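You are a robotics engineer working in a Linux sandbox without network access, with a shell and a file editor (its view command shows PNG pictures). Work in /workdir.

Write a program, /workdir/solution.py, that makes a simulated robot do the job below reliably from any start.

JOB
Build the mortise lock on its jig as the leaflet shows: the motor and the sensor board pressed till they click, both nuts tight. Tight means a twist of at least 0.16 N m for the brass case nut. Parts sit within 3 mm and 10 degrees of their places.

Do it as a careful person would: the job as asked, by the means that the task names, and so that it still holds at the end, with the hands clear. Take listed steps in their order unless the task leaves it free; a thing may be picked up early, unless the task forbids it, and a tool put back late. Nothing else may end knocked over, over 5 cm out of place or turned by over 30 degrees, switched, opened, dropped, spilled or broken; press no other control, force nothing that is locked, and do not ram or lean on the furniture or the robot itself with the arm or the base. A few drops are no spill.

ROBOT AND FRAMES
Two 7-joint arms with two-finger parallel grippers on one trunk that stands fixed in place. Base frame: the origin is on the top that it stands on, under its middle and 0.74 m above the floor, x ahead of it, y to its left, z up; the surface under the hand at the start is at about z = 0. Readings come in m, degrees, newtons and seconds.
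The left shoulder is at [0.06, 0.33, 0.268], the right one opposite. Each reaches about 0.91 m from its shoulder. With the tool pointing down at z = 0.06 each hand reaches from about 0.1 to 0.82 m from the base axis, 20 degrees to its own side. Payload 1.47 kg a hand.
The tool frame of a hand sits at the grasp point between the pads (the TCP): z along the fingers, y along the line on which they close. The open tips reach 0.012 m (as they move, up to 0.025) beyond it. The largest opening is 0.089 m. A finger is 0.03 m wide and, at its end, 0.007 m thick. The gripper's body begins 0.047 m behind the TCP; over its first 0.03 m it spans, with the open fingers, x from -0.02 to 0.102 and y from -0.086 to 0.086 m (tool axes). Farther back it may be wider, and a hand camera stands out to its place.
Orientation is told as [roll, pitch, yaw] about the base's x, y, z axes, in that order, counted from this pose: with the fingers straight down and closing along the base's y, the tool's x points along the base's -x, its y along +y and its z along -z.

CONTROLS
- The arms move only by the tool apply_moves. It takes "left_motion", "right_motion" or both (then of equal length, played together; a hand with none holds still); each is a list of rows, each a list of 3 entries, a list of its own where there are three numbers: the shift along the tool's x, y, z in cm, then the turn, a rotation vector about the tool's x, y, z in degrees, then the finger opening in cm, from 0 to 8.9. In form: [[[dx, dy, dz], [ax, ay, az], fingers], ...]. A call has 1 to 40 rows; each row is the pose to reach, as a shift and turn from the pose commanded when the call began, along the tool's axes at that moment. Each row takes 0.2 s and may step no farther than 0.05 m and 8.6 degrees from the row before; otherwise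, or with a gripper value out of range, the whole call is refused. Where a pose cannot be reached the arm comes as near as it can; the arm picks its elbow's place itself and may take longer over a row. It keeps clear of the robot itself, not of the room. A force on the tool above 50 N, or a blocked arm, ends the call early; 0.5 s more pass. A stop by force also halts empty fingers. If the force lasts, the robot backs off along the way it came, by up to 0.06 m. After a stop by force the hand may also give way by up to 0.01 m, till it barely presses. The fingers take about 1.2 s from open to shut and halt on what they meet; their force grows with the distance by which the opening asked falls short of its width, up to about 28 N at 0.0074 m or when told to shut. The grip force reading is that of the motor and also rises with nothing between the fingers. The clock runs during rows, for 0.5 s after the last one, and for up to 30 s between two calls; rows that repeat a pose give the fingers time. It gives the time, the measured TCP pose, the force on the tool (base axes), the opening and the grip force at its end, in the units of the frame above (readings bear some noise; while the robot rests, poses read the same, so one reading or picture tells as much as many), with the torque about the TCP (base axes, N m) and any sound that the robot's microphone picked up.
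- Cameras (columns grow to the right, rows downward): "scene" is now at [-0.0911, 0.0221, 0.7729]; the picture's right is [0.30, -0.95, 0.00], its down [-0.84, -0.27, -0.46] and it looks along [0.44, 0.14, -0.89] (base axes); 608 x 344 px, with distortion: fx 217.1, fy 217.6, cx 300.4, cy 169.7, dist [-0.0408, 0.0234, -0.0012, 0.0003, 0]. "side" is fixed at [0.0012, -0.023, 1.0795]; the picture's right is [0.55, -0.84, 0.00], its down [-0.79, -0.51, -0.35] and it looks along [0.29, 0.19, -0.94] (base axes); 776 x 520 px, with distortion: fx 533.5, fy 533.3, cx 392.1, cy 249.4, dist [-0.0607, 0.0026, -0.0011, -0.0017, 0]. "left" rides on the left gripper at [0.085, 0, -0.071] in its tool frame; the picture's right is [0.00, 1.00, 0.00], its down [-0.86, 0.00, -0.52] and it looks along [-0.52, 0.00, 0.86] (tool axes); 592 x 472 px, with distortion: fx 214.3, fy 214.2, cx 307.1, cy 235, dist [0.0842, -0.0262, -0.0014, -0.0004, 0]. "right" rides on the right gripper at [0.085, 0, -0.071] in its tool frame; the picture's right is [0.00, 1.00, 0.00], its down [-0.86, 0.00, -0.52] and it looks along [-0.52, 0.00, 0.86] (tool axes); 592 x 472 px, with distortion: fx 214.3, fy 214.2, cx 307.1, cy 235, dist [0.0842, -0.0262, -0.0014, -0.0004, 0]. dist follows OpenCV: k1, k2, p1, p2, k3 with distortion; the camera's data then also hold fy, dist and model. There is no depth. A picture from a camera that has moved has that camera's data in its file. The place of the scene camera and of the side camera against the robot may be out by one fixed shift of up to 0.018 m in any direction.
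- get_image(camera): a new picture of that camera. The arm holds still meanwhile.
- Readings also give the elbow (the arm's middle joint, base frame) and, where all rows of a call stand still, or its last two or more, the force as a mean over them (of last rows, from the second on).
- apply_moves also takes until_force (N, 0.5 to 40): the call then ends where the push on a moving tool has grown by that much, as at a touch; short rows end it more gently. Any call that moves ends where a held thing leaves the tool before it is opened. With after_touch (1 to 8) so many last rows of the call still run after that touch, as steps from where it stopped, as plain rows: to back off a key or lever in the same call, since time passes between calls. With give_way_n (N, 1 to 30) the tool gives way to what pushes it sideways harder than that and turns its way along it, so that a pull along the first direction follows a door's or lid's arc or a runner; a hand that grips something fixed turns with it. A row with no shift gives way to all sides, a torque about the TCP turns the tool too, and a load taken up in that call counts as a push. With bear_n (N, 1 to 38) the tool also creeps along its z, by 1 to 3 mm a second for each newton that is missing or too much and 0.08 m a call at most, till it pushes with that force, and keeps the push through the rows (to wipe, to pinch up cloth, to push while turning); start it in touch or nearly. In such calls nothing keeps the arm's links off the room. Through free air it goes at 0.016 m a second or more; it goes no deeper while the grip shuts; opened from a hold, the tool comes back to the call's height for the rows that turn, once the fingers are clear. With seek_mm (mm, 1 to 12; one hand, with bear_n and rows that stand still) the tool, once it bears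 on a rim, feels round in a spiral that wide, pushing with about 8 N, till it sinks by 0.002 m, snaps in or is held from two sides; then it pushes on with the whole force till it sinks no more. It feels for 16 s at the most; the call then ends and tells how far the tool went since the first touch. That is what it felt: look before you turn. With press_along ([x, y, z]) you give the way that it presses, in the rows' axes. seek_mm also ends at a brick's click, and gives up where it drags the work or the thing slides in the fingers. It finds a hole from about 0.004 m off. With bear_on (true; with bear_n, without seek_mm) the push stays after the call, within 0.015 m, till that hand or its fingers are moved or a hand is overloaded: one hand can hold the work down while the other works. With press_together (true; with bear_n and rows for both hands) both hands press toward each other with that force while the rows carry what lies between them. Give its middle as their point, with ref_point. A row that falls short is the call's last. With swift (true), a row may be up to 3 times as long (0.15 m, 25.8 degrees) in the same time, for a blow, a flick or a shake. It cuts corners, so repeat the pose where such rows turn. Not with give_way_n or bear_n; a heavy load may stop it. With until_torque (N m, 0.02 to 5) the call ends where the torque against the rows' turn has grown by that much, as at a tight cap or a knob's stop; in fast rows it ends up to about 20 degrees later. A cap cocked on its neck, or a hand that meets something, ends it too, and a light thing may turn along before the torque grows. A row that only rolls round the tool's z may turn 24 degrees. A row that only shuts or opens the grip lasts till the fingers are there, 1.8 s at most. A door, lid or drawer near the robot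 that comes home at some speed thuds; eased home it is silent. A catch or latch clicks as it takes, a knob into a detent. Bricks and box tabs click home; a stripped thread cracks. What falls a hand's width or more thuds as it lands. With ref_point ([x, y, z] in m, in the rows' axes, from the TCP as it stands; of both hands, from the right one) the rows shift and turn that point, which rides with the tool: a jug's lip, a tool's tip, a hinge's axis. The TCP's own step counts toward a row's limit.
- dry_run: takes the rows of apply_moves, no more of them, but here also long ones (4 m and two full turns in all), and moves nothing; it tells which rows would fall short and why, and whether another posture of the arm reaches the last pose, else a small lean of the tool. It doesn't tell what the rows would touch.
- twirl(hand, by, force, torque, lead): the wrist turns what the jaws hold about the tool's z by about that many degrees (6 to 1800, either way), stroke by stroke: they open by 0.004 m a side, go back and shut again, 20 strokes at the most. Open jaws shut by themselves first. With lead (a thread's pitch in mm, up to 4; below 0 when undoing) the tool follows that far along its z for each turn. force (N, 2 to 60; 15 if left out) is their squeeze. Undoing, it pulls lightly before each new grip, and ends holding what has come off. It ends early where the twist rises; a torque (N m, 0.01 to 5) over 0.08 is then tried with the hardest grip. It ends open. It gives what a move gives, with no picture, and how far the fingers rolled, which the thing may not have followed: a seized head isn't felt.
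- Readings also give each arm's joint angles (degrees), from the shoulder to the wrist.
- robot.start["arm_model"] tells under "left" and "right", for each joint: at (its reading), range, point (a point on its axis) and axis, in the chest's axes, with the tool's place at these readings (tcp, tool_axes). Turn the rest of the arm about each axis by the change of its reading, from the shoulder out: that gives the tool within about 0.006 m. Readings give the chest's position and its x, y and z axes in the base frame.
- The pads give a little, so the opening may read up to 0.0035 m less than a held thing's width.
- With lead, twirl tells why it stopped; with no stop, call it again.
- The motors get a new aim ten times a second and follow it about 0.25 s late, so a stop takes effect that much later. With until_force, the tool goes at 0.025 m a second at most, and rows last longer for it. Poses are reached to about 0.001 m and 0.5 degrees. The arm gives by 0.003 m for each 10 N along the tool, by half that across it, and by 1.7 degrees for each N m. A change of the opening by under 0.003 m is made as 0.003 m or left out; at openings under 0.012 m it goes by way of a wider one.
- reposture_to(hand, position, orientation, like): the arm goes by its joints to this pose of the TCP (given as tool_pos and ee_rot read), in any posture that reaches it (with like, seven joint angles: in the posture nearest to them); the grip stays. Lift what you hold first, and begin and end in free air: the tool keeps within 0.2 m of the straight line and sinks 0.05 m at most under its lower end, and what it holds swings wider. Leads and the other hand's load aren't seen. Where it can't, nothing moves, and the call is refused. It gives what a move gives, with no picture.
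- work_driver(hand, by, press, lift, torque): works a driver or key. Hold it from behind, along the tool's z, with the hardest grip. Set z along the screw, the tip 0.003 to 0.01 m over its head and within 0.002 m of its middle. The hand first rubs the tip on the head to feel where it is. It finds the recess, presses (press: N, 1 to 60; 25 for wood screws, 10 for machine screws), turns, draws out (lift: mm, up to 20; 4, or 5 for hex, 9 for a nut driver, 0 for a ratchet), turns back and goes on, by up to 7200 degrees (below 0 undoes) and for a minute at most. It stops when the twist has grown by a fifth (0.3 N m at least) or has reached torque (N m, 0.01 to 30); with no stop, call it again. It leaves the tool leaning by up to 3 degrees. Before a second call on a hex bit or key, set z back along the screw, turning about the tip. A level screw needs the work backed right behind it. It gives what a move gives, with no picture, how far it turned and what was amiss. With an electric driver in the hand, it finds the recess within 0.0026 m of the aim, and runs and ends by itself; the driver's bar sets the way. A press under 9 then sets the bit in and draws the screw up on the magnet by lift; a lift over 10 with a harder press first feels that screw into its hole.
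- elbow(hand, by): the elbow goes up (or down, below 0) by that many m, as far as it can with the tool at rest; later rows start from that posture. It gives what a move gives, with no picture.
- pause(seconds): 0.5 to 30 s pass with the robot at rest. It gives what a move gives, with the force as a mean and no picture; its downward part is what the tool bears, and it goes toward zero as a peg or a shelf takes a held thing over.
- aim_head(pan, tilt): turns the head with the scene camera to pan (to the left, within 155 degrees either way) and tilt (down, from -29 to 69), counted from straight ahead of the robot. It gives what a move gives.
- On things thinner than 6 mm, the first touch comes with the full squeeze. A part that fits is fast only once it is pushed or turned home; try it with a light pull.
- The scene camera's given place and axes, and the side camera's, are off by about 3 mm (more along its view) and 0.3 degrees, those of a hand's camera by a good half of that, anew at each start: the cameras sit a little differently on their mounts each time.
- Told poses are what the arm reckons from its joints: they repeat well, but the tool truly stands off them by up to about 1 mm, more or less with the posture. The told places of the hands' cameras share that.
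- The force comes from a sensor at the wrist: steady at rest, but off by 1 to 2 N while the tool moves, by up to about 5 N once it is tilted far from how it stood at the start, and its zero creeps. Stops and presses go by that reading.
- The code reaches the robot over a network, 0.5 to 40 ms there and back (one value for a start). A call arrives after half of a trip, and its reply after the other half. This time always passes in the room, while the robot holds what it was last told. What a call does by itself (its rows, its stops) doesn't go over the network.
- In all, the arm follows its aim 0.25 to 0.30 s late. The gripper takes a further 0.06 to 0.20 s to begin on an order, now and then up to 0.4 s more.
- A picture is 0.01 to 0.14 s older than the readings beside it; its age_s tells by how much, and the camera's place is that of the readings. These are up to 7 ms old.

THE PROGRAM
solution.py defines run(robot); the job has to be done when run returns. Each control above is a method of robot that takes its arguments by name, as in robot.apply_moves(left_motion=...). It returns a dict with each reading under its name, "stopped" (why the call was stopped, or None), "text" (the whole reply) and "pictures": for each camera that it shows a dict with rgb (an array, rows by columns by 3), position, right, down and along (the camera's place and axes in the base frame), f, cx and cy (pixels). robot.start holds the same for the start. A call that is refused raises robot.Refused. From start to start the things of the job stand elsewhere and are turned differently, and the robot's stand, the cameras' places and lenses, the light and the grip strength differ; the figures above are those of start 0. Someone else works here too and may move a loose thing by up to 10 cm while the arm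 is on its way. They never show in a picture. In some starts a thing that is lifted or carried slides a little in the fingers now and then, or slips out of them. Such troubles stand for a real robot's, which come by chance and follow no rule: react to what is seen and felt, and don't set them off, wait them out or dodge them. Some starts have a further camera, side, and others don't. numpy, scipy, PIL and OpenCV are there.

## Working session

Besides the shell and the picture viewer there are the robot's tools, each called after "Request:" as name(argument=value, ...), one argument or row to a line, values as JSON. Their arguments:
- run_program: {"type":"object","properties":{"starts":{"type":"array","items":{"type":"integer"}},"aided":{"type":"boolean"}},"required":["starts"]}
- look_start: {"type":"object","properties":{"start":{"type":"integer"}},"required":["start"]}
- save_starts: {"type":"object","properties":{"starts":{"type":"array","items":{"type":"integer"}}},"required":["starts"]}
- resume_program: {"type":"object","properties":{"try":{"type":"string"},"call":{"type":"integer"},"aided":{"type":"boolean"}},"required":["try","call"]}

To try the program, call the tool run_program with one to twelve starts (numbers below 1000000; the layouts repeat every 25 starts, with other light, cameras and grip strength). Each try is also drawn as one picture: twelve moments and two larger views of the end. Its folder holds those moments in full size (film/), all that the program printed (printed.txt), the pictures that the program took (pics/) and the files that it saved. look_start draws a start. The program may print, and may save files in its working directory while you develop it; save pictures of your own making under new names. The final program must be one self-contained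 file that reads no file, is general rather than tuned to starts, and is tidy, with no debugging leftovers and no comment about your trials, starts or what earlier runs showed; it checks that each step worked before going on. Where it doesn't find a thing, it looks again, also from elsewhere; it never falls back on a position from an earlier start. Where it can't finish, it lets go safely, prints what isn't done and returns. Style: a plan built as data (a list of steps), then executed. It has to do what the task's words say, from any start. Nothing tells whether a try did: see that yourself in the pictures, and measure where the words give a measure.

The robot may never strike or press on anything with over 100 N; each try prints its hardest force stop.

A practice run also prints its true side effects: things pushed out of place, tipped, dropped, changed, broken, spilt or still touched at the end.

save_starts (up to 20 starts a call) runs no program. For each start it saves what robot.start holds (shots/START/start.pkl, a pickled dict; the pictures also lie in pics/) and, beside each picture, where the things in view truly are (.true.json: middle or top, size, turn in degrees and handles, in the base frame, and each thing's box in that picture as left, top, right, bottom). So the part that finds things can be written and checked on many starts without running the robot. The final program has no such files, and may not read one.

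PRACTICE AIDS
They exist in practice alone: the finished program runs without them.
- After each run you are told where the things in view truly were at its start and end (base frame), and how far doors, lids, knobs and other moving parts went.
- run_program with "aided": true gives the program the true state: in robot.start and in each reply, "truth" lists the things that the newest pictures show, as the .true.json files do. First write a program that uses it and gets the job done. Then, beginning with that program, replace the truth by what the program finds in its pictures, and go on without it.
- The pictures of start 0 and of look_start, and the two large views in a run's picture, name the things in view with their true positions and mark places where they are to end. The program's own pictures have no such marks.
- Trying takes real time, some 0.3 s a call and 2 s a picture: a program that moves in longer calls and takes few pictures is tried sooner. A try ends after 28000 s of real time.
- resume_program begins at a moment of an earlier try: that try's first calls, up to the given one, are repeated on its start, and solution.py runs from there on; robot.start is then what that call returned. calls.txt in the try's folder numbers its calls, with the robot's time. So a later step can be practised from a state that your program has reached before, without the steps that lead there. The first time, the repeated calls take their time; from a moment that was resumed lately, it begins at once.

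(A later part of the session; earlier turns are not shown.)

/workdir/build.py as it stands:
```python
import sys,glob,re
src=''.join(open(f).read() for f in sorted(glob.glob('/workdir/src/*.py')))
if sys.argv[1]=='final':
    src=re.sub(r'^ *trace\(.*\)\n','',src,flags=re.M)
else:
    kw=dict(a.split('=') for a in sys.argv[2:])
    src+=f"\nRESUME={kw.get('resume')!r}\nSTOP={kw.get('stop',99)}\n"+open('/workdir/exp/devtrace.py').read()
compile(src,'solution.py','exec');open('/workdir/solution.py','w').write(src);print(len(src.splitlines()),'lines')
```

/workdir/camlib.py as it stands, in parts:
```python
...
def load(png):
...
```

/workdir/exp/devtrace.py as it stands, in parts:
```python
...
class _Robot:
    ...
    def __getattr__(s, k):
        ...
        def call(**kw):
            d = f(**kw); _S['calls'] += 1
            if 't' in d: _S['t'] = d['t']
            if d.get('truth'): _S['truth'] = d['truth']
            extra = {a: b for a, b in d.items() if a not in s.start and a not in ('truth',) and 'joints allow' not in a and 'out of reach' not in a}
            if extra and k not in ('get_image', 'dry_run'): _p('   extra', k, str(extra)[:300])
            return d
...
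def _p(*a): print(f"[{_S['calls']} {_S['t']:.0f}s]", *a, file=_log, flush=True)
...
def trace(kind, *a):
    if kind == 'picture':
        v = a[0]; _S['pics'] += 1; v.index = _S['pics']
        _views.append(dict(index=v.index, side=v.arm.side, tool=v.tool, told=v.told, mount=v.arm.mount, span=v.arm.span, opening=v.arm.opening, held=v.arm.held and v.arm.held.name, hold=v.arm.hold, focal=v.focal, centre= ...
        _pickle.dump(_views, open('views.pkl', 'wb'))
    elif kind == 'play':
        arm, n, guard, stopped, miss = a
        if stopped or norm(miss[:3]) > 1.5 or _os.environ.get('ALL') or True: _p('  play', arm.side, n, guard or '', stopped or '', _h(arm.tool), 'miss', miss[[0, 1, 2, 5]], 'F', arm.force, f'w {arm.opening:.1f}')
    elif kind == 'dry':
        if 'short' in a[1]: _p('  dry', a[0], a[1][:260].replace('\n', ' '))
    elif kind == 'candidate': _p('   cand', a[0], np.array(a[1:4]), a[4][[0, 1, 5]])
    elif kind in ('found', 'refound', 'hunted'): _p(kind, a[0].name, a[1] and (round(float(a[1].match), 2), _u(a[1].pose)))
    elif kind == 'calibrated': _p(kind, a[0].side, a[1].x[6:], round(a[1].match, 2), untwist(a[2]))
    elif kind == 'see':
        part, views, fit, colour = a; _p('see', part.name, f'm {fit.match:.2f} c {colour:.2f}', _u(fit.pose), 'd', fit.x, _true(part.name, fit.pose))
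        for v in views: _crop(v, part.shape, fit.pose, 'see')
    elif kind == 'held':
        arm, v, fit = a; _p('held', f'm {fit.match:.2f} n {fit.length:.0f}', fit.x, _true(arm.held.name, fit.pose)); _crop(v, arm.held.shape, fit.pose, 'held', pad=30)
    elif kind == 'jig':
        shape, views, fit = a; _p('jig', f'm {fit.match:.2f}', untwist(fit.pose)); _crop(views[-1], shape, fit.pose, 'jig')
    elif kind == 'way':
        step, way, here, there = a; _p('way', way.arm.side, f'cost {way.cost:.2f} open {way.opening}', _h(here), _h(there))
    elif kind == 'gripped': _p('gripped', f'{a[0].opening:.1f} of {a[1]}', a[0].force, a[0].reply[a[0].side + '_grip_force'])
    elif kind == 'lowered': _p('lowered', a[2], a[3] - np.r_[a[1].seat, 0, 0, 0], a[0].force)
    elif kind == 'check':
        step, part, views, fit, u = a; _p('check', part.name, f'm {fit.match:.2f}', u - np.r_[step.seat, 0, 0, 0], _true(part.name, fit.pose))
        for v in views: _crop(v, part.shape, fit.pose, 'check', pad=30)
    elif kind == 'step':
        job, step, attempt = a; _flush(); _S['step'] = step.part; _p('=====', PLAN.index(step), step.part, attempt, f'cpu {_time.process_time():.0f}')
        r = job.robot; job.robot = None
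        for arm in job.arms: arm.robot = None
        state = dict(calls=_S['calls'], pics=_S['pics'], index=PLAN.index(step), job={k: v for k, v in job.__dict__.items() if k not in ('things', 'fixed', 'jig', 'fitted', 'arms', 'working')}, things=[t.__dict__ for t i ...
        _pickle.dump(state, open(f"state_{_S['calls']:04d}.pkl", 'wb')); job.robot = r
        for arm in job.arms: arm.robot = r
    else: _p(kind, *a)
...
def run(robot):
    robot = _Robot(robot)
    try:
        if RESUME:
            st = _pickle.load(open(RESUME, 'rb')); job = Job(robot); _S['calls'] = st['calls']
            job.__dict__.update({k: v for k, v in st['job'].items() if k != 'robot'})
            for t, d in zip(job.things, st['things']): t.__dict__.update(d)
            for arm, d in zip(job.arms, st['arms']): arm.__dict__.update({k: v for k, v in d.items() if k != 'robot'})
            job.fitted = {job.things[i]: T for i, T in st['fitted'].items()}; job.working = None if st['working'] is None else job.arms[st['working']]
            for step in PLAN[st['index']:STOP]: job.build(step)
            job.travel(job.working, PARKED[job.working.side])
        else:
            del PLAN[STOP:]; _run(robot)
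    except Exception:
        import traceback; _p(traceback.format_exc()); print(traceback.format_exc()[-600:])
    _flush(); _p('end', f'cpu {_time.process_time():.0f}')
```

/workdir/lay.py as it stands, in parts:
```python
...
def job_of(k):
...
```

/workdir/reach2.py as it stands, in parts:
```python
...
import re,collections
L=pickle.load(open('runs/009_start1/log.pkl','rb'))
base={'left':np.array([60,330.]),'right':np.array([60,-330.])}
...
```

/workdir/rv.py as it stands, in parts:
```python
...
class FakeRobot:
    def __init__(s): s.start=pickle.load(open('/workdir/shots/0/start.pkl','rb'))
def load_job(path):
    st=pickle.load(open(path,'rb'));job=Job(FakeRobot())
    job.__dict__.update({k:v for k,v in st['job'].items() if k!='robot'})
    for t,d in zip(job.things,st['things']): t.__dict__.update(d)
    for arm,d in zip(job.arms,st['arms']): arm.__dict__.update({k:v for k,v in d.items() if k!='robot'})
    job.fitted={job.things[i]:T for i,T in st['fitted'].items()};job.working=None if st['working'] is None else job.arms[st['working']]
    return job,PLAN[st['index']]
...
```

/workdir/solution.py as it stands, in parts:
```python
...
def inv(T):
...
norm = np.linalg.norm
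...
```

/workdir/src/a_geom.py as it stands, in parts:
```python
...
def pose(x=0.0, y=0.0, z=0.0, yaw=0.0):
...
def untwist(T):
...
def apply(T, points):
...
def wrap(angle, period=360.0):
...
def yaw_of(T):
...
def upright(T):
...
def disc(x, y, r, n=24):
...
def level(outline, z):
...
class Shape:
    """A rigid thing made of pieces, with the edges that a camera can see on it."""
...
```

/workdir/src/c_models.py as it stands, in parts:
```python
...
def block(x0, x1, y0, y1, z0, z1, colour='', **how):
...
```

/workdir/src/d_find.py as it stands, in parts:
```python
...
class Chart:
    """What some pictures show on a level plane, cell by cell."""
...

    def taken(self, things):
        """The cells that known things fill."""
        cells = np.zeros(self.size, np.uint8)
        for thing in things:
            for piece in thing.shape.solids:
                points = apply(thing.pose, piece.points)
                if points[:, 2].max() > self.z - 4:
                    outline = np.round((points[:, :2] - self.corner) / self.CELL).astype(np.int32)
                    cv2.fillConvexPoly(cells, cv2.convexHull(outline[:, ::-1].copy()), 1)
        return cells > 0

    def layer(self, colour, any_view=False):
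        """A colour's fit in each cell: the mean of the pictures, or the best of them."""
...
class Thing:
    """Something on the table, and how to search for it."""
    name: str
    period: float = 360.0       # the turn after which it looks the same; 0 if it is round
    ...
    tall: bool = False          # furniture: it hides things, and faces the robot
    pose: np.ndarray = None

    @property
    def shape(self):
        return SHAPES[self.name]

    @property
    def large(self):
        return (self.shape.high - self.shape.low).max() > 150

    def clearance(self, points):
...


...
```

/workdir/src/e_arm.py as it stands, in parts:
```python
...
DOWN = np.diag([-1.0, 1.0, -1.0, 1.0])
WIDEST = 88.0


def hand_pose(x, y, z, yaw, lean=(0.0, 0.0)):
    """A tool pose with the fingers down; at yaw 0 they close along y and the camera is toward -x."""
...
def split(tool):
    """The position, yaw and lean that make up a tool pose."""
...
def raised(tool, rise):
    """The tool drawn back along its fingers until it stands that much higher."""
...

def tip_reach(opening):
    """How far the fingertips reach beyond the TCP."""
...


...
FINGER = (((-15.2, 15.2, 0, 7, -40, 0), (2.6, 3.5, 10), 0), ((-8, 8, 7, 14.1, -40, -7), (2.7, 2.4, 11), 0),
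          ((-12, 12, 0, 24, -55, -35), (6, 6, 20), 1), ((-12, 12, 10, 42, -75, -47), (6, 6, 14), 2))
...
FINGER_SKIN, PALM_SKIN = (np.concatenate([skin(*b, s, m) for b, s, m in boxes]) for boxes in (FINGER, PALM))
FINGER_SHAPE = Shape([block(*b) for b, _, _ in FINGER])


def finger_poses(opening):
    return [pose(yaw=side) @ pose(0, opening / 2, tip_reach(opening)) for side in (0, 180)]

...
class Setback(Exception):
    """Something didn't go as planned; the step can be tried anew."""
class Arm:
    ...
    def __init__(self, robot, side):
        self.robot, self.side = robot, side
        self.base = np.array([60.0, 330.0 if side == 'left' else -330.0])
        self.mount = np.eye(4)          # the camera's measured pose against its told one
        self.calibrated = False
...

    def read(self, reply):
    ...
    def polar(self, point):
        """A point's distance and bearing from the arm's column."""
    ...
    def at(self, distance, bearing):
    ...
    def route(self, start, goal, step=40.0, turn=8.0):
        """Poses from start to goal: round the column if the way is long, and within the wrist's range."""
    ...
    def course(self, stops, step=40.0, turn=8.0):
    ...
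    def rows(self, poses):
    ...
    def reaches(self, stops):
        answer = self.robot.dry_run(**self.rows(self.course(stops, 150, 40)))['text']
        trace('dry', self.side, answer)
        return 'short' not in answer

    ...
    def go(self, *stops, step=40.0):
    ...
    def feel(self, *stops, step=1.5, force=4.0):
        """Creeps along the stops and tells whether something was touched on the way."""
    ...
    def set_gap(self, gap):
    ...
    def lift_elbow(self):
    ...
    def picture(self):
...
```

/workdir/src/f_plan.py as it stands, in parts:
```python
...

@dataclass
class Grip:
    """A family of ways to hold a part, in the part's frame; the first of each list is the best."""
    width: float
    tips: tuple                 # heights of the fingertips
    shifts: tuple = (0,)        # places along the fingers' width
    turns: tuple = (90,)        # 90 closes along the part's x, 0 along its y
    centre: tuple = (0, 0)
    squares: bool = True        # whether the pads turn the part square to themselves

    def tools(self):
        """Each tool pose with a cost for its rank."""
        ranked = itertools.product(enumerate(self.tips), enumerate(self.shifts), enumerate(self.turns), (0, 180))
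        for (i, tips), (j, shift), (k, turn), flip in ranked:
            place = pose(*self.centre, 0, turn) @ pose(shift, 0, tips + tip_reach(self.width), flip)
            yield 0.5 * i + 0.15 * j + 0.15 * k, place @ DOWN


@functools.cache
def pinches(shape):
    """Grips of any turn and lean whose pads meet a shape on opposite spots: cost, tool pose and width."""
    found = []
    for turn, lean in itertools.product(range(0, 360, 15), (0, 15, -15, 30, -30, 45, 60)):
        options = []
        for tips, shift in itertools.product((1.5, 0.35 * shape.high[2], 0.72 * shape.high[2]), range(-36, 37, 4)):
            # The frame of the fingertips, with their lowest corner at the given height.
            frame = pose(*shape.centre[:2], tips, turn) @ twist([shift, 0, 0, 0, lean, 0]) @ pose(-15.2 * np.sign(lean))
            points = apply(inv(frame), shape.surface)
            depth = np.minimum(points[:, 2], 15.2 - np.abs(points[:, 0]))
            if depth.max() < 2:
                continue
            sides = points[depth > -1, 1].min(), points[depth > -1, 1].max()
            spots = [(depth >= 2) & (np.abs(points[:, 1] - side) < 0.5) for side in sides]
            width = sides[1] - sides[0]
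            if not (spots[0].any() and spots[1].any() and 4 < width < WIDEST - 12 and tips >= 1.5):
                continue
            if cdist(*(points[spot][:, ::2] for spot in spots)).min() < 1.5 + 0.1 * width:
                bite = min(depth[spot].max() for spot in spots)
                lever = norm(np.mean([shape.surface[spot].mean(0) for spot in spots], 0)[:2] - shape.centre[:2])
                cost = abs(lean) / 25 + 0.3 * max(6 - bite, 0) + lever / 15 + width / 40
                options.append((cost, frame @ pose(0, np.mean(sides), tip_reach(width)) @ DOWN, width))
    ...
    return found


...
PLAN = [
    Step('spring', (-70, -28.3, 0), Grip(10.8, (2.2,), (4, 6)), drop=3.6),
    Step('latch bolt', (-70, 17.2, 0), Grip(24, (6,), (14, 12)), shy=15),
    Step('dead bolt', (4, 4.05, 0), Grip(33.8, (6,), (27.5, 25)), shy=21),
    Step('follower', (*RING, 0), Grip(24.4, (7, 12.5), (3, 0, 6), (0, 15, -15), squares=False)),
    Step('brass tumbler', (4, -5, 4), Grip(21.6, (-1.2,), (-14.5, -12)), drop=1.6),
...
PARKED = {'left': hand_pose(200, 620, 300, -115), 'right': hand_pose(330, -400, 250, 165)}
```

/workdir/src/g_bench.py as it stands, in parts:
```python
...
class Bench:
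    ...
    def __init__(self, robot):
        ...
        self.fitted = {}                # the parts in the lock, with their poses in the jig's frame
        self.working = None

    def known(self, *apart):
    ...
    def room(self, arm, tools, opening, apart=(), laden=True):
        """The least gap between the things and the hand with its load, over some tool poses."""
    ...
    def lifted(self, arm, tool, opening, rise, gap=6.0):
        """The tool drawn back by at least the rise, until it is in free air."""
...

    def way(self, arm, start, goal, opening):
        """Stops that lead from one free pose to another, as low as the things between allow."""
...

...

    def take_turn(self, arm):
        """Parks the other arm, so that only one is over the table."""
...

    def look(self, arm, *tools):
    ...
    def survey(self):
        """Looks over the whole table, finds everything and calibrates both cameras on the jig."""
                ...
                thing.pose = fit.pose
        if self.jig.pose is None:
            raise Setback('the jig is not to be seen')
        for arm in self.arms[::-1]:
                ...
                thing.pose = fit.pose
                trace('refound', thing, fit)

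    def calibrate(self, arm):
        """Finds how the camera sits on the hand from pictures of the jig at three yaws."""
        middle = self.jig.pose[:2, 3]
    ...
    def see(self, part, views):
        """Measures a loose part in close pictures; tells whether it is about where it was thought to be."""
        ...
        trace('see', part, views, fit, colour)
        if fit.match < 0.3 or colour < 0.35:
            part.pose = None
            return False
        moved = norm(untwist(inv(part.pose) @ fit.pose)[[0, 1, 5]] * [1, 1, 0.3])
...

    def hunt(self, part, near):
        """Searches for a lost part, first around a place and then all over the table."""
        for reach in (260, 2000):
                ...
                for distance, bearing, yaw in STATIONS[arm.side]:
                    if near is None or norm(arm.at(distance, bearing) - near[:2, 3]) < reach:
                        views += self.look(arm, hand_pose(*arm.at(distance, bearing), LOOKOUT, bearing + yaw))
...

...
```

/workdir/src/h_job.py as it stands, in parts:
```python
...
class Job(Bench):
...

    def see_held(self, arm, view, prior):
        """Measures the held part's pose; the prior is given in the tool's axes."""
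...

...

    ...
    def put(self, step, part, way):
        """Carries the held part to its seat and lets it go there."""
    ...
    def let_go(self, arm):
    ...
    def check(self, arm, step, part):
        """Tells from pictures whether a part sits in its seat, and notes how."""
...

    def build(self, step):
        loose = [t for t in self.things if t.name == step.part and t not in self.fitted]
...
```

```bash
cd /workdir && python - <<'EOF'
def sub(f,a,b,n=1):
    s=open(f).read();assert s.count(a)>=1,(f,a);open(f,'w').write(s.replace(a,b,n))
sub('src/f_plan.py',"+ lever / 15 + width / 40","+ lever / 15 + width / 40 + 0.5 * (turn % 90 > 0)")
sub('src/e_arm.py','''def tip_reach(''','''def aloft(tool, height):
    """The tool drawn back a little and then lifted, until it stands at least that high."""
    back = raised(tool, np.clip(height - tool[2, 3], 0, -80 * tool[2, 2]))
    return pose(z=max(height - back[2, 3], 0)) @ back


def tip_reach(''')
sub('src/e_arm.py',"WIDEST = 88.0\n","WIDEST = 88.0\nCOLUMNS = {'right': np.array([60.0, -330.0]), 'left': np.array([60.0, 330.0])}\n")
sub('src/e_arm.py',"""        self.robot, self.side = robot, side
        self.base = np.array([60.0, 330.0 if side == 'left' else -330.0])
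""","""        self.robot, self.side, self.base = robot, side, COLUMNS[side]
""")
sub('src/e_arm.py','''    @property
    def span(self):''','''    def strain(self, tool):
        """A cost for how hard a pose is to reach."""
        distance, wrist = self.polar(tool[:3, 3])[0], self.wrist(tool)
        end, guards = min(wrist, 360 - wrist), apply(tool, GUARDS[:, :3])[:, :2]
        spare = (cdist(list(COLUMNS.values()), guards) - GUARDS[:, 3]).min()
        if distance > 800 or end < 8 or spare < -6:
            return np.inf
        return (distance / 400 + max(45 - end, 0) / 15 + max(260 - distance, 0) * max(100 - end, 0) / 2000
                + max(12 - spare, 0) / 5)

    @property
    def span(self):''')
sub('src/e_arm.py','''FINGER_SHAPE = Shape([block(*b) for b, _, _ in FINGER])
''','''FINGER_SHAPE = Shape([block(*b) for b, _, _ in FINGER])
# Points on the hand, and how far the robot keeps each from the columns' axes.
GUARDS = np.array([[0, 30, -30, 121], [0, -30, -30, 121], [0, 30, -60, 128], [0, -30, -60, 128],
                   [0, 0, -250, 177], [85, 0, -90, 98]], float)
''')
sub('src/e_arm.py','''        answer = self.robot.dry_run(**self.rows(self.course(stops, 150, 40)))['text']
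''','''        poses = self.course(stops, 100, 30)
        answer = self.robot.dry_run(**self.rows(poses[::-1][::len(poses) // 41 + 1][::-1]))['text']
''')
sub('src/d_find.py','''    pose: np.ndarray = None

    @property
    def shape(self):''','''    pose: np.ndarray = None
    last: np.ndarray = None     # where it was before it was lost

    def lose(self):
        if self.pose is not None:
            self.pose, self.last = None, self.pose[:2, 3]

    @property
    def shape(self):''')
s=open('src/g_bench.py').read()
a=s.index('    def way(self');b=s.index('    def take_turn')
s=s[:a]+'''    def paths(self, arm, start, goal):
        """Free ways from one free pose to another: the lowest first, then those by way of open air."""
        enough = min(8.0, self.room(arm, [start, goal], arm.span) - 1)
        bearing = (arm.polar(start[:3, 3])[1] + arm.polar(goal[:3, 3])[1]) / 2
        for detour, height in itertools.product((False, True), (0, 90, 110, 140, 180, 230, 300)):
            via = [hand_pose(*arm.at(330, bearing), max(height, 180), bearing + 180)] * detour
            first, last = ([aloft(T, height)] * int(height > T[2, 3] + 1) for T in (start, goal))
            stops = first + via + last + [goal]
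            poses = [T for a, b in zip([start] + stops, stops) for T in arm.route(a, b, 16, 10)]
            if self.room(arm, poses, arm.span) > enough:
                yield stops

    def travel(self, arm, goal):
        self.take_turn(arm)
        before = arm.wrist(arm.aim)
        stops = next((stops for stops in self.paths(arm, arm.aim, goal) if arm.reaches(stops)), None)
        if stops is None:
            raise Setback(f'there is no free way for the {arm.side} hand')
        arm.go(*stops)
        if abs(arm.wrist(goal) - before) > 40:
            arm.lift_elbow()

'''+s[b:]
s=s.replace('''        if fit.match < 0.3 or colour < 0.35:
            part.pose = None
''','''        if fit.match < 0.3 or colour < 0.35:
            part.lose()
''').replace('def hunt(self, part, near):','def hunt(self, part):').replace("if near is None or norm(arm.at(distance, bearing) - near[:2, 3]) < reach:","if part.last is None or norm(arm.at(distance, bearing) - part.last) < reach:").replace("first around a place and","first around its last place and")
s=s.replace('''        if self.jig.pose is None:
''','''        self.mat = Chart(views, 0)
        if self.jig.pose is None:
''').replace('''                trace('refound', thing, fit)
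''','''                trace('refound', thing, fit)
                if thing.name == 'bar':
                    self.fixed.append(Thing('socket', pose=pose(z=-thing.foot) @ thing.pose))
''').replace('''        self.working = None
''','''        self.mat = None                 # a chart of the table as it was surveyed
        self.working = None
''',1)
open('src/g_bench.py','w').write(s)

s=open('src/h_job.py').read()
a=s.index('@dataclass\nclass Way');b=s.index('    def see_held')
s=s[:a]+'''@dataclass
class Way:
    """How a part is to be taken."""
    cost: float
    arm: Arm
    tool: np.ndarray            # the tool in the part's frame as it lies
    width: float
    opening: float
    squares: bool = False
    turn: float = 0.0           # the part's turn from how it lies to how it is seated, where it is symmetric


def tightness(gap):
    return np.inf if gap < 0.2 else 2.0 / min(gap, 5.0) - 0.4


class Job(Bench):
    def straddle(self, part, tool, width):
        """The cost of bringing the open fingers down around a part, and the opening for it."""
        tools = [tool] if tool[2, 2] < -0.99 else [tool @ pose(z=-back) for back in (0, 25, 60)]
        return min((tightness(self.room(self.arms[0], tools, width + spare, [part]) - 0.5) + cost, width + spare)
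                   for spare, cost in ((10, 0), (5, 0.6)))

    def ways(self, step, part):
        """The ways in which the hand fits both around the part and into the lock, the best first."""
        grip, ways = step.grip, []
        seat = self.jig.pose @ pose(*step.seat) @ pose(z=step.drop)
        for rank, tool in grip.tools():
            rank += 0.3 * (apply(inv(tool), part.shape.centre)[0] < -3)
            takes, sets = [], []
            for turn in np.arange(0, 360, part.period or 15):
                there, here = (T @ pose(yaw=turn) @ tool for T in (seat, part.pose))
                sets.append((there, tightness(self.room(self.arms[0], [there], grip.width + 4, [part])), turn))
                takes.append((here, *self.straddle(part, here, grip.width), turn))
            for arm in self.arms:
                best = [sorted((cost + arm.strain(T), *rest) for T, cost, *rest in options)[:2] for options in (takes, sets)]
                for (cost, opening, turn), (more, seat_turn) in itertools.product(*best):
                    ways.append(Way(rank + cost + more, arm, pose(yaw=turn) @ tool, grip.width, opening,
                                    grip.squares, seat_turn - turn))
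        return sorted((way for way in ways if way.cost < np.inf), key=lambda way: way.cost)

    def rough_ways(self, part):
        """Ways to take a part that only serve to move it, the best first."""
        options = [(cost + arm.strain(part.pose @ tool), arm, tool, width)
                   for cost, tool, width in pinches(part.shape) for arm in self.arms]
        ways = []
        for cost, arm, tool, width in sorted((o for o in options if o[0] < np.inf), key=lambda o: o[0]):
            more, opening = self.straddle(part, upright(part.pose) @ tool, width)
            if more < np.inf:
                ways.append(Way(cost + more, arm, tool, width, opening))
            if len(ways) == 60:
                break
        return sorted(ways, key=lambda way: way.cost)

    def choose(self, part, ways, seat=None):
        """The first of the ways that the arm can follow, or None."""
        for way in ways[:30]:
            self.take_turn(way.arm)
            here = upright(part.pose) @ way.tool
            stops = [aloft(here, 110), raised(here, 30), here, pose(z=30) @ here]
            if seat is not None:
                there = self.jig.pose @ pose(*seat, way.turn) @ way.tool
                stops += [raised(there, 60), there]
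            if way.arm.reaches(stops):
                trace('way', way, here, stops[-1])
                return way
        return None

    def two_looks(self, arm, tool, rise):
        """Pictures from straight over a pose and from just before it; the hand ends over the pose."""
        near = self.lifted(arm, tool, arm.span, rise)
        options = (self.lifted(arm, near @ pose(x, y), arm.span, 0) for x, y in ((-65, 0), (-20, 50), (-20, -50)))
        far = next((T for T in options if arm.strain(T) < np.inf and arm.reaches([near, T, near])), raised(near, 50))
        return self.look(arm, far, near)

    def take(self, part, way):
        """Looks at a part closely and grips it; tells whether it was where the way was planned for."""
        arm = way.arm
        arm.set_gap(way.opening)
        if not self.see(part, self.two_looks(arm, part.pose @ way.tool, 30)):
            return False
        goal = upright(part.pose) @ way.tool
        over = raised(goal, arm.aim[2, 3] - goal[2, 3])
        if arm.feel(over, raised(goal, 6), step=4) or arm.feel(goal):
            if arm.tool[2, 3] > goal[2, 3] + 1.5:
                raise Setback(f'the fingers met something over the {part.name}')
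            arm.go(raised(arm.aim, 1.5))
        arm.set_gap(0)
        trace('gripped', arm, way.width)
        if not max(way.width - 4, 2) < arm.opening < way.width + 2:
            raise Setback(f'the {part.name} is not rightly between the fingers')
        # The pads centre the part, and square it if it has flat sides.
        slip = untwist(inv(goal) @ arm.tool)
        hold = inv(way.tool @ pose(slip[0], 0, slip[2], 0 if way.squares else slip[5]))
        arm.held, arm.hold, arm.width = part, hold, max(way.width, arm.opening)
        self.see_held(arm, arm.picture(), [0.3, 0.3, 0.1, 0.1, 0.1, 1.5 if part.period else 0])
        rest = arm.aim
        arm.go(pose(z=8) @ rest, step=4)
        arm.go(self.lifted(arm, pose(z=30) @ rest, arm.span, 0, 10), step=15)
        return True

    def spots(self, arm):
        """Places of bare mat with room around them, the nearest to the held part first."""
        part, here = arm.held, (arm.aim @ arm.hold)[:2, 3]
        radius = norm(part.shape.points[:, :2], axis=1).max()
        grid = np.array([arm.at(r, b) for r in range(250, 560, 20) for b in range(-80, 81, 3)])
        rings = np.concatenate([disc(0, 0, r) for r in np.linspace(0, 1, 5)])
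        around = grid[:, None] + rings * (radius + 18)
        cells = self.mat.cells(around)
        free = (self.mat.layer('mat', True)[cells[..., 0], cells[..., 1]] > 0.5).mean(1) > 0.9
        for thing in self.known(part):
            points = (grid[:, None] + rings * (radius + (80 if thing.tall else 18))).reshape(-1, 2)
            free &= thing.clearance(level(points, 1.0)).reshape(len(grid), -1).min(1) > 4
        free &= cdist(grid, list(COLUMNS.values())).min(1) > 240
        return sorted(grid[free], key=lambda xy: norm(xy - here))

    def set_down(self, arm, step=None):
        """Lays the held part on a free spot, turned so that it is easily taken for its step."""
        part, now = arm.held, arm.aim @ arm.hold
        for xy in self.spots(arm)[:60:6]:
            swing, options = arm.polar(xy)[1] - arm.polar(now[:2, 3])[1], []
            for turn in (0, 35, -35, 70, -70):
                part.pose = pose(*xy, 0, yaw_of(now) + swing + turn)
                tool = part.pose @ inv(arm.hold)
                cost = abs(turn) / 70 + arm.strain(tool) + self.straddle(part, tool, arm.width)[0]
                if cost < np.inf and step and part.period:
                    cost += min((way.cost for way in self.ways(step, part)), default=20)
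                options.append((cost, turn, tool))
            for cost, _, tool in sorted(options, key=lambda option: option[0]):
                if cost < np.inf and arm.reaches([pose(z=30) @ tool, tool, raised(tool, 30)]):
                    self.travel(arm, self.lifted(arm, pose(z=30) @ tool, arm.span, 0))
                    arm.feel(pose(z=25) @ tool, pose(z=6) @ tool, step=4) or arm.feel(pose(z=-1) @ tool)
                    trace('note', 'laid', untwist(arm.tool @ arm.hold))
                    if arm.tool[2, 3] < tool[2, 3] + 3:
                        self.let_go(arm)
                        part.pose = pose(*part.pose[:2, 3], 0, yaw_of(part.pose))
                        return
                    arm.go(pose(z=30) @ tool)
                    break
        raise Setback(f'there is no place for the {part.name}')

'''+s[b:]
a=s.index('    def build(self')
s=s[:a]+'''    def recover(self):
        """Empties the working hand and draws it back into free air."""
        arm = self.working
        if arm.held and arm.opening < arm.width - 4:
            arm.held.pose, lost, arm.held = arm.tool @ arm.hold, arm.held, None
            lost.lose()
        if not arm.held:
            arm.set_gap(max(arm.gap, arm.opening + 5))
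        arm.go(self.lifted(arm, arm.aim, arm.span, 30), step=8)
        if arm.held:
            self.set_down(arm)

    def attempt(self, step, part):
        """Brings a part a stage nearer to its seat; tells whether it sits there."""
        if part.pose is None:
            self.hunt(part)
        way = self.choose(part, self.ways(step, part), step.seat)
        if way is None:
            way = self.choose(part, self.rough_ways(part))
            if way is None:
                raise Setback(f'there is no way to take the {part.name}')
            if self.take(part, way):
                self.set_down(way.arm, step)
            return False
        if not self.take(part, way):
            return False
        self.put(step, part, way)
        return self.check(way.arm, step, part)

    def build(self, step):
        part = next(t for t in self.things if t.name == step.part and t not in self.fitted)
        for attempt in range(6):
            trace('step', self, step, attempt)
            try:
                if self.attempt(step, part):
                    return
            except Setback as setback:
                trace('note', 'SETBACK', setback)
                self.recover()
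        raise Setback(f'the {part.name} is not fitted')


def run(robot):
    job = Job(robot)
    job.survey()
    for step in PLAN:
        job.build(step)
    job.travel(job.working, PARKED[job.working.side])
'''
open('src/h_job.py','w').write(s)
sub('exp/devtrace.py',"step, way, here, there = a; _p('way', way.arm.side, f'cost {way.cost:.2f} open {way.opening}'","way, here, there = a; _p('way', way.arm.side, f'cost {way.cost:.2f} open {way.opening:.1f}'")
sub('exp/devtrace.py',"        if 'short' in a[1]: _p('  dry', a[0], a[1][:260].replace('\\n', ' '))","        if 'short' in a[1]: _p('  dry', a[1][:200].replace('\\n', ' '))")
sub('exp/devtrace.py',"and 'joints allow' not in a","and 'mean force' not in a and 'stopped in row' not in a and 'joints allow' not in a")
sub('exp/devtrace.py',"guard or '', stopped or ''","guard or '', (stopped or '')[:110].replace(\": the force on the tool changed by as much as was asked; the commanded pose now lies on the row's line\", ' TOUCH')[:90]")
sub('exp/devtrace.py',"job={k: v for k, v in job.__dict__.items() if k not in ('things', 'fixed', 'jig', 'fitted', 'arms', 'working')}","job={k: v for k, v in job.__dict__.items() if k not in ('things', 'fixed', 'jig', 'fitted', 'arms', 'working')}, fixed=[t.__dict__ for t in job.fixed]")
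sub('exp/devtrace.py',"            for t, d in zip(job.things, st['things'])","            job.fixed = [Thing(**d) for d in st['fixed']]\n            for t, d in zip(job.things, st['things'])")
sub('rv.py',"    for t,d in zip(job.things,st['things'])","    job.fixed=[Thing(**d) for d in st['fixed']]\n    for t,d in zip(job.things,st['things'])")
# the bare mat is kept as plain points
sub('src/g_bench.py',"        self.mat = Chart(views, 0)\n","        self.bare = Chart(views, 0).bare_spots()\n")
sub('src/g_bench.py',"        self.mat = None                 # a chart of the table as it was surveyed\n","        self.bare = None                # points of bare mat, each with the free radius around it\n")
sub('src/d_find.py','''    def taken(self, things):''','''    def bare_spots(self):
        """Points on the mat, each with the radius of bare mat around it."""
        mat = ndimage.binary_closing(self.layer('mat', True) > 0.5, iterations=2)
        radius = self.CELL * ndimage.distance_transform_edt(mat)[::10, ::10]
        return level(self.corner + 10 * self.CELL * np.argwhere(radius > 0), radius[radius > 0])

    def taken(self, things):''')
s=open('src/h_job.py').read()
a=s.index("        grid = np.array([arm.at(r, b)");b=s.index("    def set_down")
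s=s[:a]+'''        distances = cdist(self.bare[:, :2], [arm.base, *COLUMNS.values()])
        spots = self.bare[(self.bare[:, 2] > radius + 14) & (distances[:, 0] < 560) & (distances.min(1) > 240), :2]
        spots = spots[spots[:, 0] > arm.base[0] + 50]
        rings = np.concatenate([disc(0, 0, r) for r in np.linspace(0, 1, 5)])
        for thing in self.known(part):
            points = (spots[:, None] + rings * (radius + (80 if thing.tall else 16))).reshape(-1, 2)
            spots = spots[thing.clearance(level(points, 1.0)).reshape(-1, len(rings)).min(1) > 4]
        return sorted(spots, key=lambda xy: norm(xy - here))

'''+s[b:]
open('src/h_job.py','w').write(s.replace('self.spots(arm)[:60:6]','self.spots(arm)[:40:4]'))
EOF
cat > lay2.py <<'EOF'
from lay import *
import time
for k,names in ((0,['motor']),(1,['dead bolt']),(2,['latch bolt','follower']),(3,['spring','latch bolt','black gear','nut']),(4,['motor']),(5,['spring','latch bolt']),(7,['spring','latch bolt']),(8,['follower']),(9,['spring','motor']),(10,['black gear']),(11,['dead bolt'])):
    job=job_of(k)
    for n in names:
        for part in [t for t in job.things if t.name==n]:
            t=time.time();w=job.ways([s for s in PLAN if s.part==n][0],part);r=job.rough_ways(part)
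            print(k,n,part.pose[:2,3].round(),'fine',w and round(w[0].cost,1),'rough',len(r),[(round(x.cost,1),x.arm.side[0],round(x.width),round(x.opening-x.width),round(norm(split(x.tool)[2]))) for x in r[:3]],round(time.time()-t,1))
EOF
python lay2.py | sed 's/np.float64//g'
```

```text
0 motor [ 147. -217.] fine [] rough 60 [((1.7), 'r', 20, 10, 15), ((1.8), 'r', 20, 10, 15), ((1.9), 'r', 20, 10, 15)] 1.4
1 dead bolt [516. 524.] fine [] rough 44 [((3.4), 'l', 22, 10, 0), ((4.3), 'l', 6, 10, 30), ((4.5), 'l', 6, 10, 45)] 5.3
2 latch bolt [205. 382.] fine [] rough 60 [((2.5), 'l', 24, 10, 15), ((2.6), 'l', 24, 10, 15), ((2.8), 'l', 12, 10, 30)] 1.2
2 follower [503. 485.] fine [] rough 60 [((3.0), 'l', 24, 10, 0), ((3.0), 'l', 24, 10, 0), ((3.1), 'l', 25, 10, 15)] 3.8
3 spring [397. 246.] fine [] rough 60 [((1.5), 'l', 25, 10, 0), ((1.5), 'l', 25, 10, 0), ((1.7), 'l', 25, 10, 0)] 1.3
3 latch bolt [200. 282.] fine [] rough 60 [((2.5), 'l', 12, 10, 15), ((2.6), 'l', 24, 10, 15), ((2.6), 'l', 24, 10, 15)] 0.8
3 black gear [151. 203.] fine [] rough 60 [((1.8), 'l', 24, 10, 15), ((1.8), 'l', 24, 10, 15), ((1.9), 'l', 24, 10, 15)] 2.8
3 nut [425. 188.] fine 1.7 rough 60 [((1.6), 'l', 24, 10, 0), ((1.6), 'l', 24, 10, 0), ((1.6), 'l', 24, 10, 0)] 1.7
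3 nut [ 168. -225.] fine [] rough 60 [((1.6), 'r', 24, 10, 15), ((1.6), 'r', 24, 10, 15), ((1.6), 'r', 24, 10, 15)] 1.2
4 motor [124. 248.] fine [] rough 60 [((4.1), 'l', 20, 10, 30), ((4.5), 'r', 20, 10, 45), ((4.5), 'r', 20, 10, 60)] 0.7
5 spring [177. 272.] fine [] rough 60 [((1.8), 'l', 25, 10, 15), ((2.1), 'l', 25, 10, 15), ((2.4), 'l', 25, 10, 15)] 0.7
5 latch bolt [172. 332.] fine [] rough 46 [((5.3), 'l', 24, 10, 15), ((5.4), 'r', 24, 10, 45), ((5.5), 'r', 24, 10, 60)] 0.6
7 spring [152. 329.] fine [] rough 33 [((5.1), 'r', 25, 10, 60), ((5.4), 'r', 25, 10, 60), ((5.9), 'l', 25, 10, 15)] 0.4
7 latch bolt [175. 238.] fine [] rough 60 [((2.1), 'l', 12, 10, 15), ((2.5), 'l', 24, 10, 15), ((2.6), 'l', 12, 10, 15)] 0.8
8 follower [154. 230.] fine [] rough 60 [((1.8), 'l', 24, 10, 15), ((1.9), 'l', 24, 10, 15), ((1.9), 'l', 24, 10, 15)] 0.9
9 spring [612. 433.] fine [] rough 0 [] 2.4
9 motor [276.  18.] fine [] rough 60 [((2.7), 'l', 42, 10, 0), ((2.7), 'r', 42, 10, 0), ((3.2), 'l', 42, 10, 0)] 3.0
10 black gear [176. 256.] fine [] rough 60 [((1.7), 'l', 24, 10, 15), ((1.7), 'l', 24, 10, 15), ((2.2), 'l', 24, 10, 15)] 2.3
11 dead bolt [516. 527.] fine [] rough 60 [((3.9), 'l', 47, 10, 0), ((4.0), 'l', 44, 10, 0), ((4.2), 'l', 44, 10, 30)] 3.7
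```

```bash
cd /workdir && python - <<'EOF'
from dev import *
import re
L=pickle.load(open('runs/009_start1/log.pkl','rb'))
for l in L:
    if l['side']=='left' and l['r']<300 and l['flip']==0 and abs(wrap(l['d']-l['b']))<16: print(round(l['r']),round(l['b']),l['lean'],round(wrap(l['d']-l['b'])),l['txt'][27:110].replace('\n',' '))
s=pickle.load(open('shots/0/start.pkl','rb'))
for j in s['arm_model']['left']['joints'] if 'joints' in s['arm_model']['left'] else s['arm_model']['left']: print(j)
print({k:v for k,v in s['arm_model']['left'].items() if k!='joints'})
EOF
```

```text
173 30 0 16  row 4, 5 (row 4: the arm would meet the robot's body; short by 0.061 m and 0.0 deg
117 -13 30 2 
169 -29 30 4 
141 35 45 -6 
132 1 30 9 
196 -39 15 12 
209 -36 30 -2 
193 45 0 11 
145 -10 30 -3 
132 -47 45 -4 
219 38 45 13 
224 37 30 -12 
219 15 15 -5 
160 50 15 8 
217 21 30 10 
100 -43 45 15 
168 -18 15 3 
109 42 45 6 
114 -25 30 10 
93 -50 45 -7 
173 -49 30 10 
151 -55 30 -8 
172 -71 30 -2 
133 23 45 -2 
179 -56 15 0  row 7 (row 7: the arm would meet the robot's body; short by 0.036 m and 0.0 degree
165 -56 15 -4 
144 2 15 -10  row 6, 7 (row 6: the arm would meet the robot's body; short by 0.024 m and 0.0 deg
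181 0 45 14 
191 46 30 -7 
164 -30 0 11  row 5, 6, 7 (row 5: the arm would meet the robot's body; short by 0.008 m and 8.0 
211 -58 15 -15 
at
range
point
axis
slides
tcp
tool_axes
{'at': [-27.5, -15.55, 5.84, 120.47, 1.61, 75.0, 157.49], 'range': [[-175.0, 175.0], [-116.0, 118.0], [-175.0, 175.0], [-3.0, 181.0], [-175.0, 175.0], [-95.0, 178.0], [-175.0, 175.0]], 'point': [[0.06, 0.33, 0.0], [0.06, 0.33, 0.0], [-0.0097, 0.2937, 0.2823], [0.0374, 0.3122, 0.2963], [0.3629, 0.4433, 0.2826], [0.3629, 0.4433, 0.2826], [0.4333, 0.4721, 0.1856]], 'axis': [[0.0, 0.0, -1.0], [-0.4617, 0.887, 0.0], [0.2378, 0.1238, -0.9634], [-0.3724, 0.9277, 0.0273], [-0.8938, -0.3664, 0.2587], [-0.3792, 0.9253, 0.0002], [-0.0002, -0.0003, 1.0]], 'slides': [False, False, False, False, False, False, False], 'tcp': [0.4333, 0.4722, 0.0358], 'tool_axes': [[-1.0, 0.0039, -0.0002], [0.0039, 1.0, 0.0003], [0.0002, 0.0003, -1.0]]}
```

```bash
cd /workdir && python build.py dev
```

```text
1533 lines
```

Request:
run_program(
  starts=[1],
  aided=true,
)

```text
start 1: the program ran to its end; ended at 164 s after 218 calls; force stops 0; side effects: none; picture: runs/010_start1/film.png
truly, at the start (base frame, m): brass latch bolt middle [0.419, 0.195, 0.009], turned -1.0 degrees; red bolt spring middle [0.281, 0.47, 0.006], turned -143.0 degrees; bronze follower middle [0.186, 0.162, 0.01], turned -75.0 degrees; steel dead bolt middle [0.516, 0.524, 0.009], turned -18.0 degrees; brass tumbler plate middle [0.373, 0.371, 0.018], turned -101.0 degrees; blue tumbler plate middle [0.382, 0.422, 0.018], turned -101.0 degrees; copper tumbler plate middle [0.392, 0.473, 0.018], turned -101.0 degrees; large white gear middle [0.266, -0.197, 0.008], turned 164.0 degrees; small black gear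 middle [0.397, -0.172, 0.008], turned 51.0 degrees; yellow spacer sleeve middle [0.187, 0.495, 0.01], turned 151.0 degrees; yellow spacer sleeve middle [0.408, 0.256, 0.01], turned -7.0 degrees; mortise case cover middle [0.505, -0.193, 0.014], turned 89.0 degrees; square handle bar middle [0.433, 0.592, 0.04], turned -101.0 degrees; brass case nut middle [0.199, 0.068, 0.009], turned -56.0 degrees; brass case nut middle [0.389, -0.081, 0.009], turned -87.0 degrees; worm drive motor middle [0.458, 0.065, 0.008], turned -12.0 degrees
truly, at the end (base frame, m): brass latch bolt middle [0.396, 0.143, 0.009], turned 1.0 degrees; red bolt spring middle [0.276, 0.241, 0.021], turned 90.0 degrees; bronze follower middle [0.186, 0.162, 0.01], turned -75.0 degrees; steel dead bolt middle [0.516, 0.524, 0.009], turned -18.0 degrees; brass tumbler plate middle [0.373, 0.371, 0.018], turned -101.0 degrees; blue tumbler plate middle [0.382, 0.422, 0.018], turned -101.0 degrees; copper tumbler plate middle [0.392, 0.473, 0.018], turned -101.0 degrees; large white gear middle [0.266, -0.197, 0.008], turned 164.0 degrees; small black gear middle [0.397, -0.172, 0.008], turned 51.0 degrees; yellow spacer sleeve middle [0.187, 0.495, 0.01], turned 151.0 degrees; yellow spacer sleeve middle [0.408, 0.256, 0.01], turned -7.0 degrees; mortise case cover middle [0.505, -0.193, 0.014], turned 89.0 degrees; square handle bar middle [0.433, 0.592, 0.04], turned -101.0 degrees; brass case nut middle [0.199, 0.068, 0.009], turned -56.0 degrees; brass case nut middle [0.389, -0.081, 0.009], turned -87.0 degrees; worm drive motor middle [0.458, 0.065, 0.008], turned -12.0 degrees
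Traceback (most recent call last):
  File "solution.py", line 1530, in run
    del PLAN[STOP:]; _run(robot)
                     ~~~~^^^^^^^
  File "solution.py", line 1433, in run
    job.build(step)
    ~~~~~~~~~^^^^^^
  File "solution.py", line 1426, in build
    raise Setback(f'the {part.name} is not fitted')
<run_path>.Setback: the latch bolt is not fitted
```

```bash
cd /workdir && grep -v "cand\|play\|found" runs/010*/trace.txt | cut -c1-230 | tail -50
```

```text
[180 156s]   dry left hand would fall short: row 7, 8 (row 7: the arm would meet the robot's body; short by 0.006 m and 71.0 degrees; another posture of the arm reaches the last pose)
[181 156s]   dry left hand would fall short: row 8, 9 (row 8: the arm would meet the robot's body; short by 0.006 m and 71.0 degrees; another posture of the arm reaches the last pose)
[182 156s]   dry left hand would fall short: row 8, 9 (row 8: the arm would meet the robot's body; short by 0.006 m and 71.0 degrees; another posture of the arm reaches the last pose)
[183 156s]   dry left hand would fall short: row 9, 10, 11 (row 9: the arm would meet the robot's body; short by 0.005 m and 71.0 degrees; another posture of the arm reaches the last pose)
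[184 156s]   dry left hand would fall short: row 9, 10, 11 (row 9: the arm would meet the robot's body; short by 0.004 m and 48.0 degrees; another posture of the arm reaches the last pose)
[184 156s] note SETBACK there is no free way for the left hand
[186 158s] ===== 1 latch bolt 4 cpu 16
[187 158s]   dry left hand would fall short: row 7, 8 (row 7: the arm would meet the robot's body; short by 0.004 m and 73.0 degrees; another posture of the arm reaches the last pose)
[188 158s]   dry left hand would fall short: row 7, 8 (row 7: the arm would meet the robot's body; short by 0.004 m and 73.0 degrees; another posture of the arm reaches the last pose)
[189 158s]   dry left hand would fall short: row 7, 8 (row 7: the arm would meet the robot's body; short by 0.004 m and 73.0 degrees; another posture of the arm reaches the last pose)
[190 158s]   dry left hand would fall short: row 7, 8 (row 7: the arm would meet the robot's body; short by 0.004 m and 73.0 degrees; another posture of the arm reaches the last pose)
[191 158s]   dry left hand would fall short: row 8, 9 (row 8: the arm would meet the robot's body; short by 0.004 m and 73.0 degrees; another posture of the arm reaches the last pose)
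[192 158s]   dry left hand would fall short: row 8, 9, 10 (row 8: the arm would meet the robot's body; short by 0.004 m and 72.0 degrees; another posture of the arm reaches the last pose)
[193 158s]   dry left hand would fall short: row 9, 10, 11 (row 9: joint 7 at its end (1 is at the shoulder); short by 0.003 m and 54.0 degrees; another posture of the arm reaches the last pose)
[194 158s]   dry left hand would fall short: row 7, 8 (row 7: the arm would meet the robot's body; short by 0.006 m and 71.0 degrees; another posture of the arm reaches the last pose)
[195 158s]   dry left hand would fall short: row 7, 8 (row 7: the arm would meet the robot's body; short by 0.006 m and 71.0 degrees; another posture of the arm reaches the last pose)
[196 158s]   dry left hand would fall short: row 7, 8 (row 7: the arm would meet the robot's body; short by 0.006 m and 71.0 degrees; another posture of the arm reaches the last pose)
[197 158s]   dry left hand would fall short: row 7, 8 (row 7: the arm would meet the robot's body; short by 0.006 m and 71.0 degrees; another posture of the arm reaches the last pose)
[198 158s]   dry left hand would fall short: row 8, 9 (row 8: the arm would meet the robot's body; short by 0.006 m and 71.0 degrees; another posture of the arm reaches the last pose)
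[199 158s]   dry left hand would fall short: row 8, 9, 10 (row 8: the arm would meet the robot's body; short by 0.005 m and 71.0 degrees; another posture of the arm reaches the last pose)
[200 158s]   dry left hand would fall short: row 9, 10, 11 (row 9: the arm would meet the robot's body; short by 0.004 m and 48.0 degrees; another posture of the arm reaches the last pose)
[200 158s] note SETBACK there is no free way for the left hand
[202 161s] ===== 1 latch bolt 5 cpu 16
[203 161s]   dry left hand would fall short: row 7, 8 (row 7: the arm would meet the robot's body; short by 0.004 m and 73.0 degrees; another posture of the arm reaches the last pose)
[204 161s]   dry left hand would fall short: row 7, 8 (row 7: the arm would meet the robot's body; short by 0.004 m and 73.0 degrees; another posture of the arm reaches the last pose)
[205 161s]   dry left hand would fall short: row 7, 8 (row 7: the arm would meet the robot's body; short by 0.004 m and 73.0 degrees; another posture of the arm reaches the last pose)
[206 161s]   dry left hand would fall short: row 7, 8 (row 7: the arm would meet the robot's body; short by 0.004 m and 73.0 degrees; another posture of the arm reaches the last pose)
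[207 161s]   dry left hand would fall short: row 7, 8 (row 7: the arm would meet the robot's body; short by 0.004 m and 73.0 degrees; another posture of the arm reaches the last pose)
[208 161s]   dry left hand would fall short: row 8, 9, 10 (row 8: the arm would meet the robot's body; short by 0.004 m and 72.0 degrees; another posture of the arm reaches the last pose)
[209 161s]   dry left hand would fall short: row 9, 10, 11 (row 9: joint 7 at its end (1 is at the shoulder); short by 0.003 m and 54.0 degrees; another posture of the arm reaches the last pose)
[210 161s]   dry left hand would fall short: row 7, 8 (row 7: the arm would meet the robot's body; short by 0.006 m and 71.0 degrees; another posture of the arm reaches the last pose)
[211 161s]   dry left hand would fall short: row 7, 8 (row 7: the arm would meet the robot's body; short by 0.006 m and 71.0 degrees; another posture of the arm reaches the last pose)
[212 161s]   dry left hand would fall short: row 7, 8 (row 7: the arm would meet the robot's body; short by 0.006 m and 71.0 degrees; another posture of the arm reaches the last pose)
[213 161s]   dry left hand would fall short: row 7, 8 (row 7: the arm would meet the robot's body; short by 0.006 m and 71.0 degrees; another posture of the arm reaches the last pose)
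[214 161s]   dry left hand would fall short: row 7, 8 (row 7: the arm would meet the robot's body; short by 0.006 m and 71.0 degrees; another posture of the arm reaches the last pose)
[215 161s]   dry left hand would fall short: row 8, 9, 10 (row 8: the arm would meet the robot's body; short by 0.005 m and 71.0 degrees; another posture of the arm reaches the last pose)
[216 161s]   dry left hand would fall short: row 9, 10, 11 (row 9: the arm would meet the robot's body; short by 0.004 m and 48.0 degrees; another posture of the arm reaches the last pose)
[216 161s] note SETBACK there is no free way for the left hand
[218 164s] Traceback (most recent call last):
  File "solution.py", line 1530, in run
    del PLAN[STOP:]; _run(robot)
                     ~~~~^^^^^^^
  File "solution.py", line 1433, in run
    job.build(step)
    ~~~~~~~~~^^^^^^
  File "solution.py", line 1426, in build
    raise Setback(f'the {part.name} is not fitted')
<run_path>.Setback: the latch bolt is not fitted

[218 164s] end cpu 16
```

```bash
cd /workdir && grep -v "cand\|found" runs/010*/trace.txt | awk '/===== 1 latch bolt 0/{f=1} f' | cut -c1-200 | awk '!(/dry/ && prev) {print} {prev=/dry/}' | head -30; grep -n "pan\|joint" runs/010*/calls.txt | head -3; sed -n '125,130p' runs/010*/calls.txt | cut -c1-300
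```

```text
[128 142s] ===== 1 latch bolt 0 cpu 15
[129 142s] way left cost 3.18 open 34.0 [420.04 208.    30.92 -90.95   0.  ] [335.24 239.55  46.14 179.97   0.12]
[133 147s]   play left 15   [419.7  143.1   60.3  -91.     0.41] miss [0.1  0.74 0.62 0.05] F [-0.1  0.   0. ] w 34.0
[137 149s]   play left 3   [420.1  208.    60.6  -91.     0.45] miss [-0.    0.06  0.32  0.05] F [ 0.1 -0.4 -0.1] w 34.0
[138 149s] see latch bolt m 0.03 c 0.00 [419.17 194.21  -0.1    0.01  -1.1 ] d [-0.65  0.19 -0.1  -0.01  0.01 -0.14] err [23.17 51.21 -0.8  -2.1   0.  ]
[138 149s] ===== 1 latch bolt 1 cpu 15
[139 149s]   dry left hand would fall short: row 7, 8 (row 7: the arm would meet the robot's body; short by 0.006 m and 73.0 degrees; another posture of the arm reaches the last pose)
[152 149s] note SETBACK there is no free way for the left hand
[154 153s]   play left 5   [421.1 208.7  91.  -91.    0.2] miss [ 0.68  0.96 -0.18  0.03] F [ 0.1 -0.1 -0.2] w 39.2
[154 153s] ===== 1 latch bolt 2 cpu 15
[155 153s]   dry left hand would fall short: row 7, 8 (row 7: the arm would meet the robot's body; short by 0.005 m and 73.0 degrees; another posture of the arm reaches the last pose)
[168 153s] note SETBACK there is no free way for the left hand
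[170 156s]   play left 5   [421.3 208.8 120.9 -91.    0.2] miss [ 0.56  0.86 -0.02  0.02] F [ 0.2  0.  -0.2] w 44.0
[170 156s] ===== 1 latch bolt 3 cpu 16
[171 156s]   dry left hand would fall short: row 7, 8 (row 7: the arm would meet the robot's body; short by 0.005 m and 73.0 degrees; another posture of the arm reaches the last pose)
[184 156s] note SETBACK there is no free way for the left hand
[186 158s]   play left 5   [421.  209.  150.4 -91.    0.2] miss [0.57 0.32 0.48 0.02] F [ 0.  -0.1 -0.4] w 49.2
[186 158s] ===== 1 latch bolt 4 cpu 16
[187 158s]   dry left hand would fall short: row 7, 8 (row 7: the arm would meet the robot's body; short by 0.004 m and 73.0 degrees; another posture of the arm reaches the last pose)
[200 158s] note SETBACK there is no free way for the left hand
[202 161s]   play left 5   [421.  208.4 181.  -91.    0.2] miss [-0.21  0.28 -0.26  0.01] F [ 0.2 -0.3 -0.1] w 54.0
[202 161s] ===== 1 latch bolt 5 cpu 16
[203 161s]   dry left hand would fall short: row 7, 8 (row 7: the arm would meet the robot's body; short by 0.004 m and 73.0 degrees; another posture of the arm reaches the last pose)
[216 161s] note SETBACK there is no free way for the left hand
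[218 164s]   play left 5   [420.5 208.8 210.8 -91.    0.2] miss [ 0.24 -0.24  0.02  0.01] F [-0.2 -0.5 -0.1] w 59.2
[218 164s] Traceback (most recent call last):
  File "solution.py", line 1530, in run
    del PLAN[STOP:]; _run(robot)
                     ~~~~^^^^^^^
  File "solution.py", line 1433, in run
125 140.3 s get_image
126 140.4 s dry_run
127 141.7 s apply_moves
128 141.7 s get_image
129 141.8 s dry_run
130 143.0 s apply_moves
```

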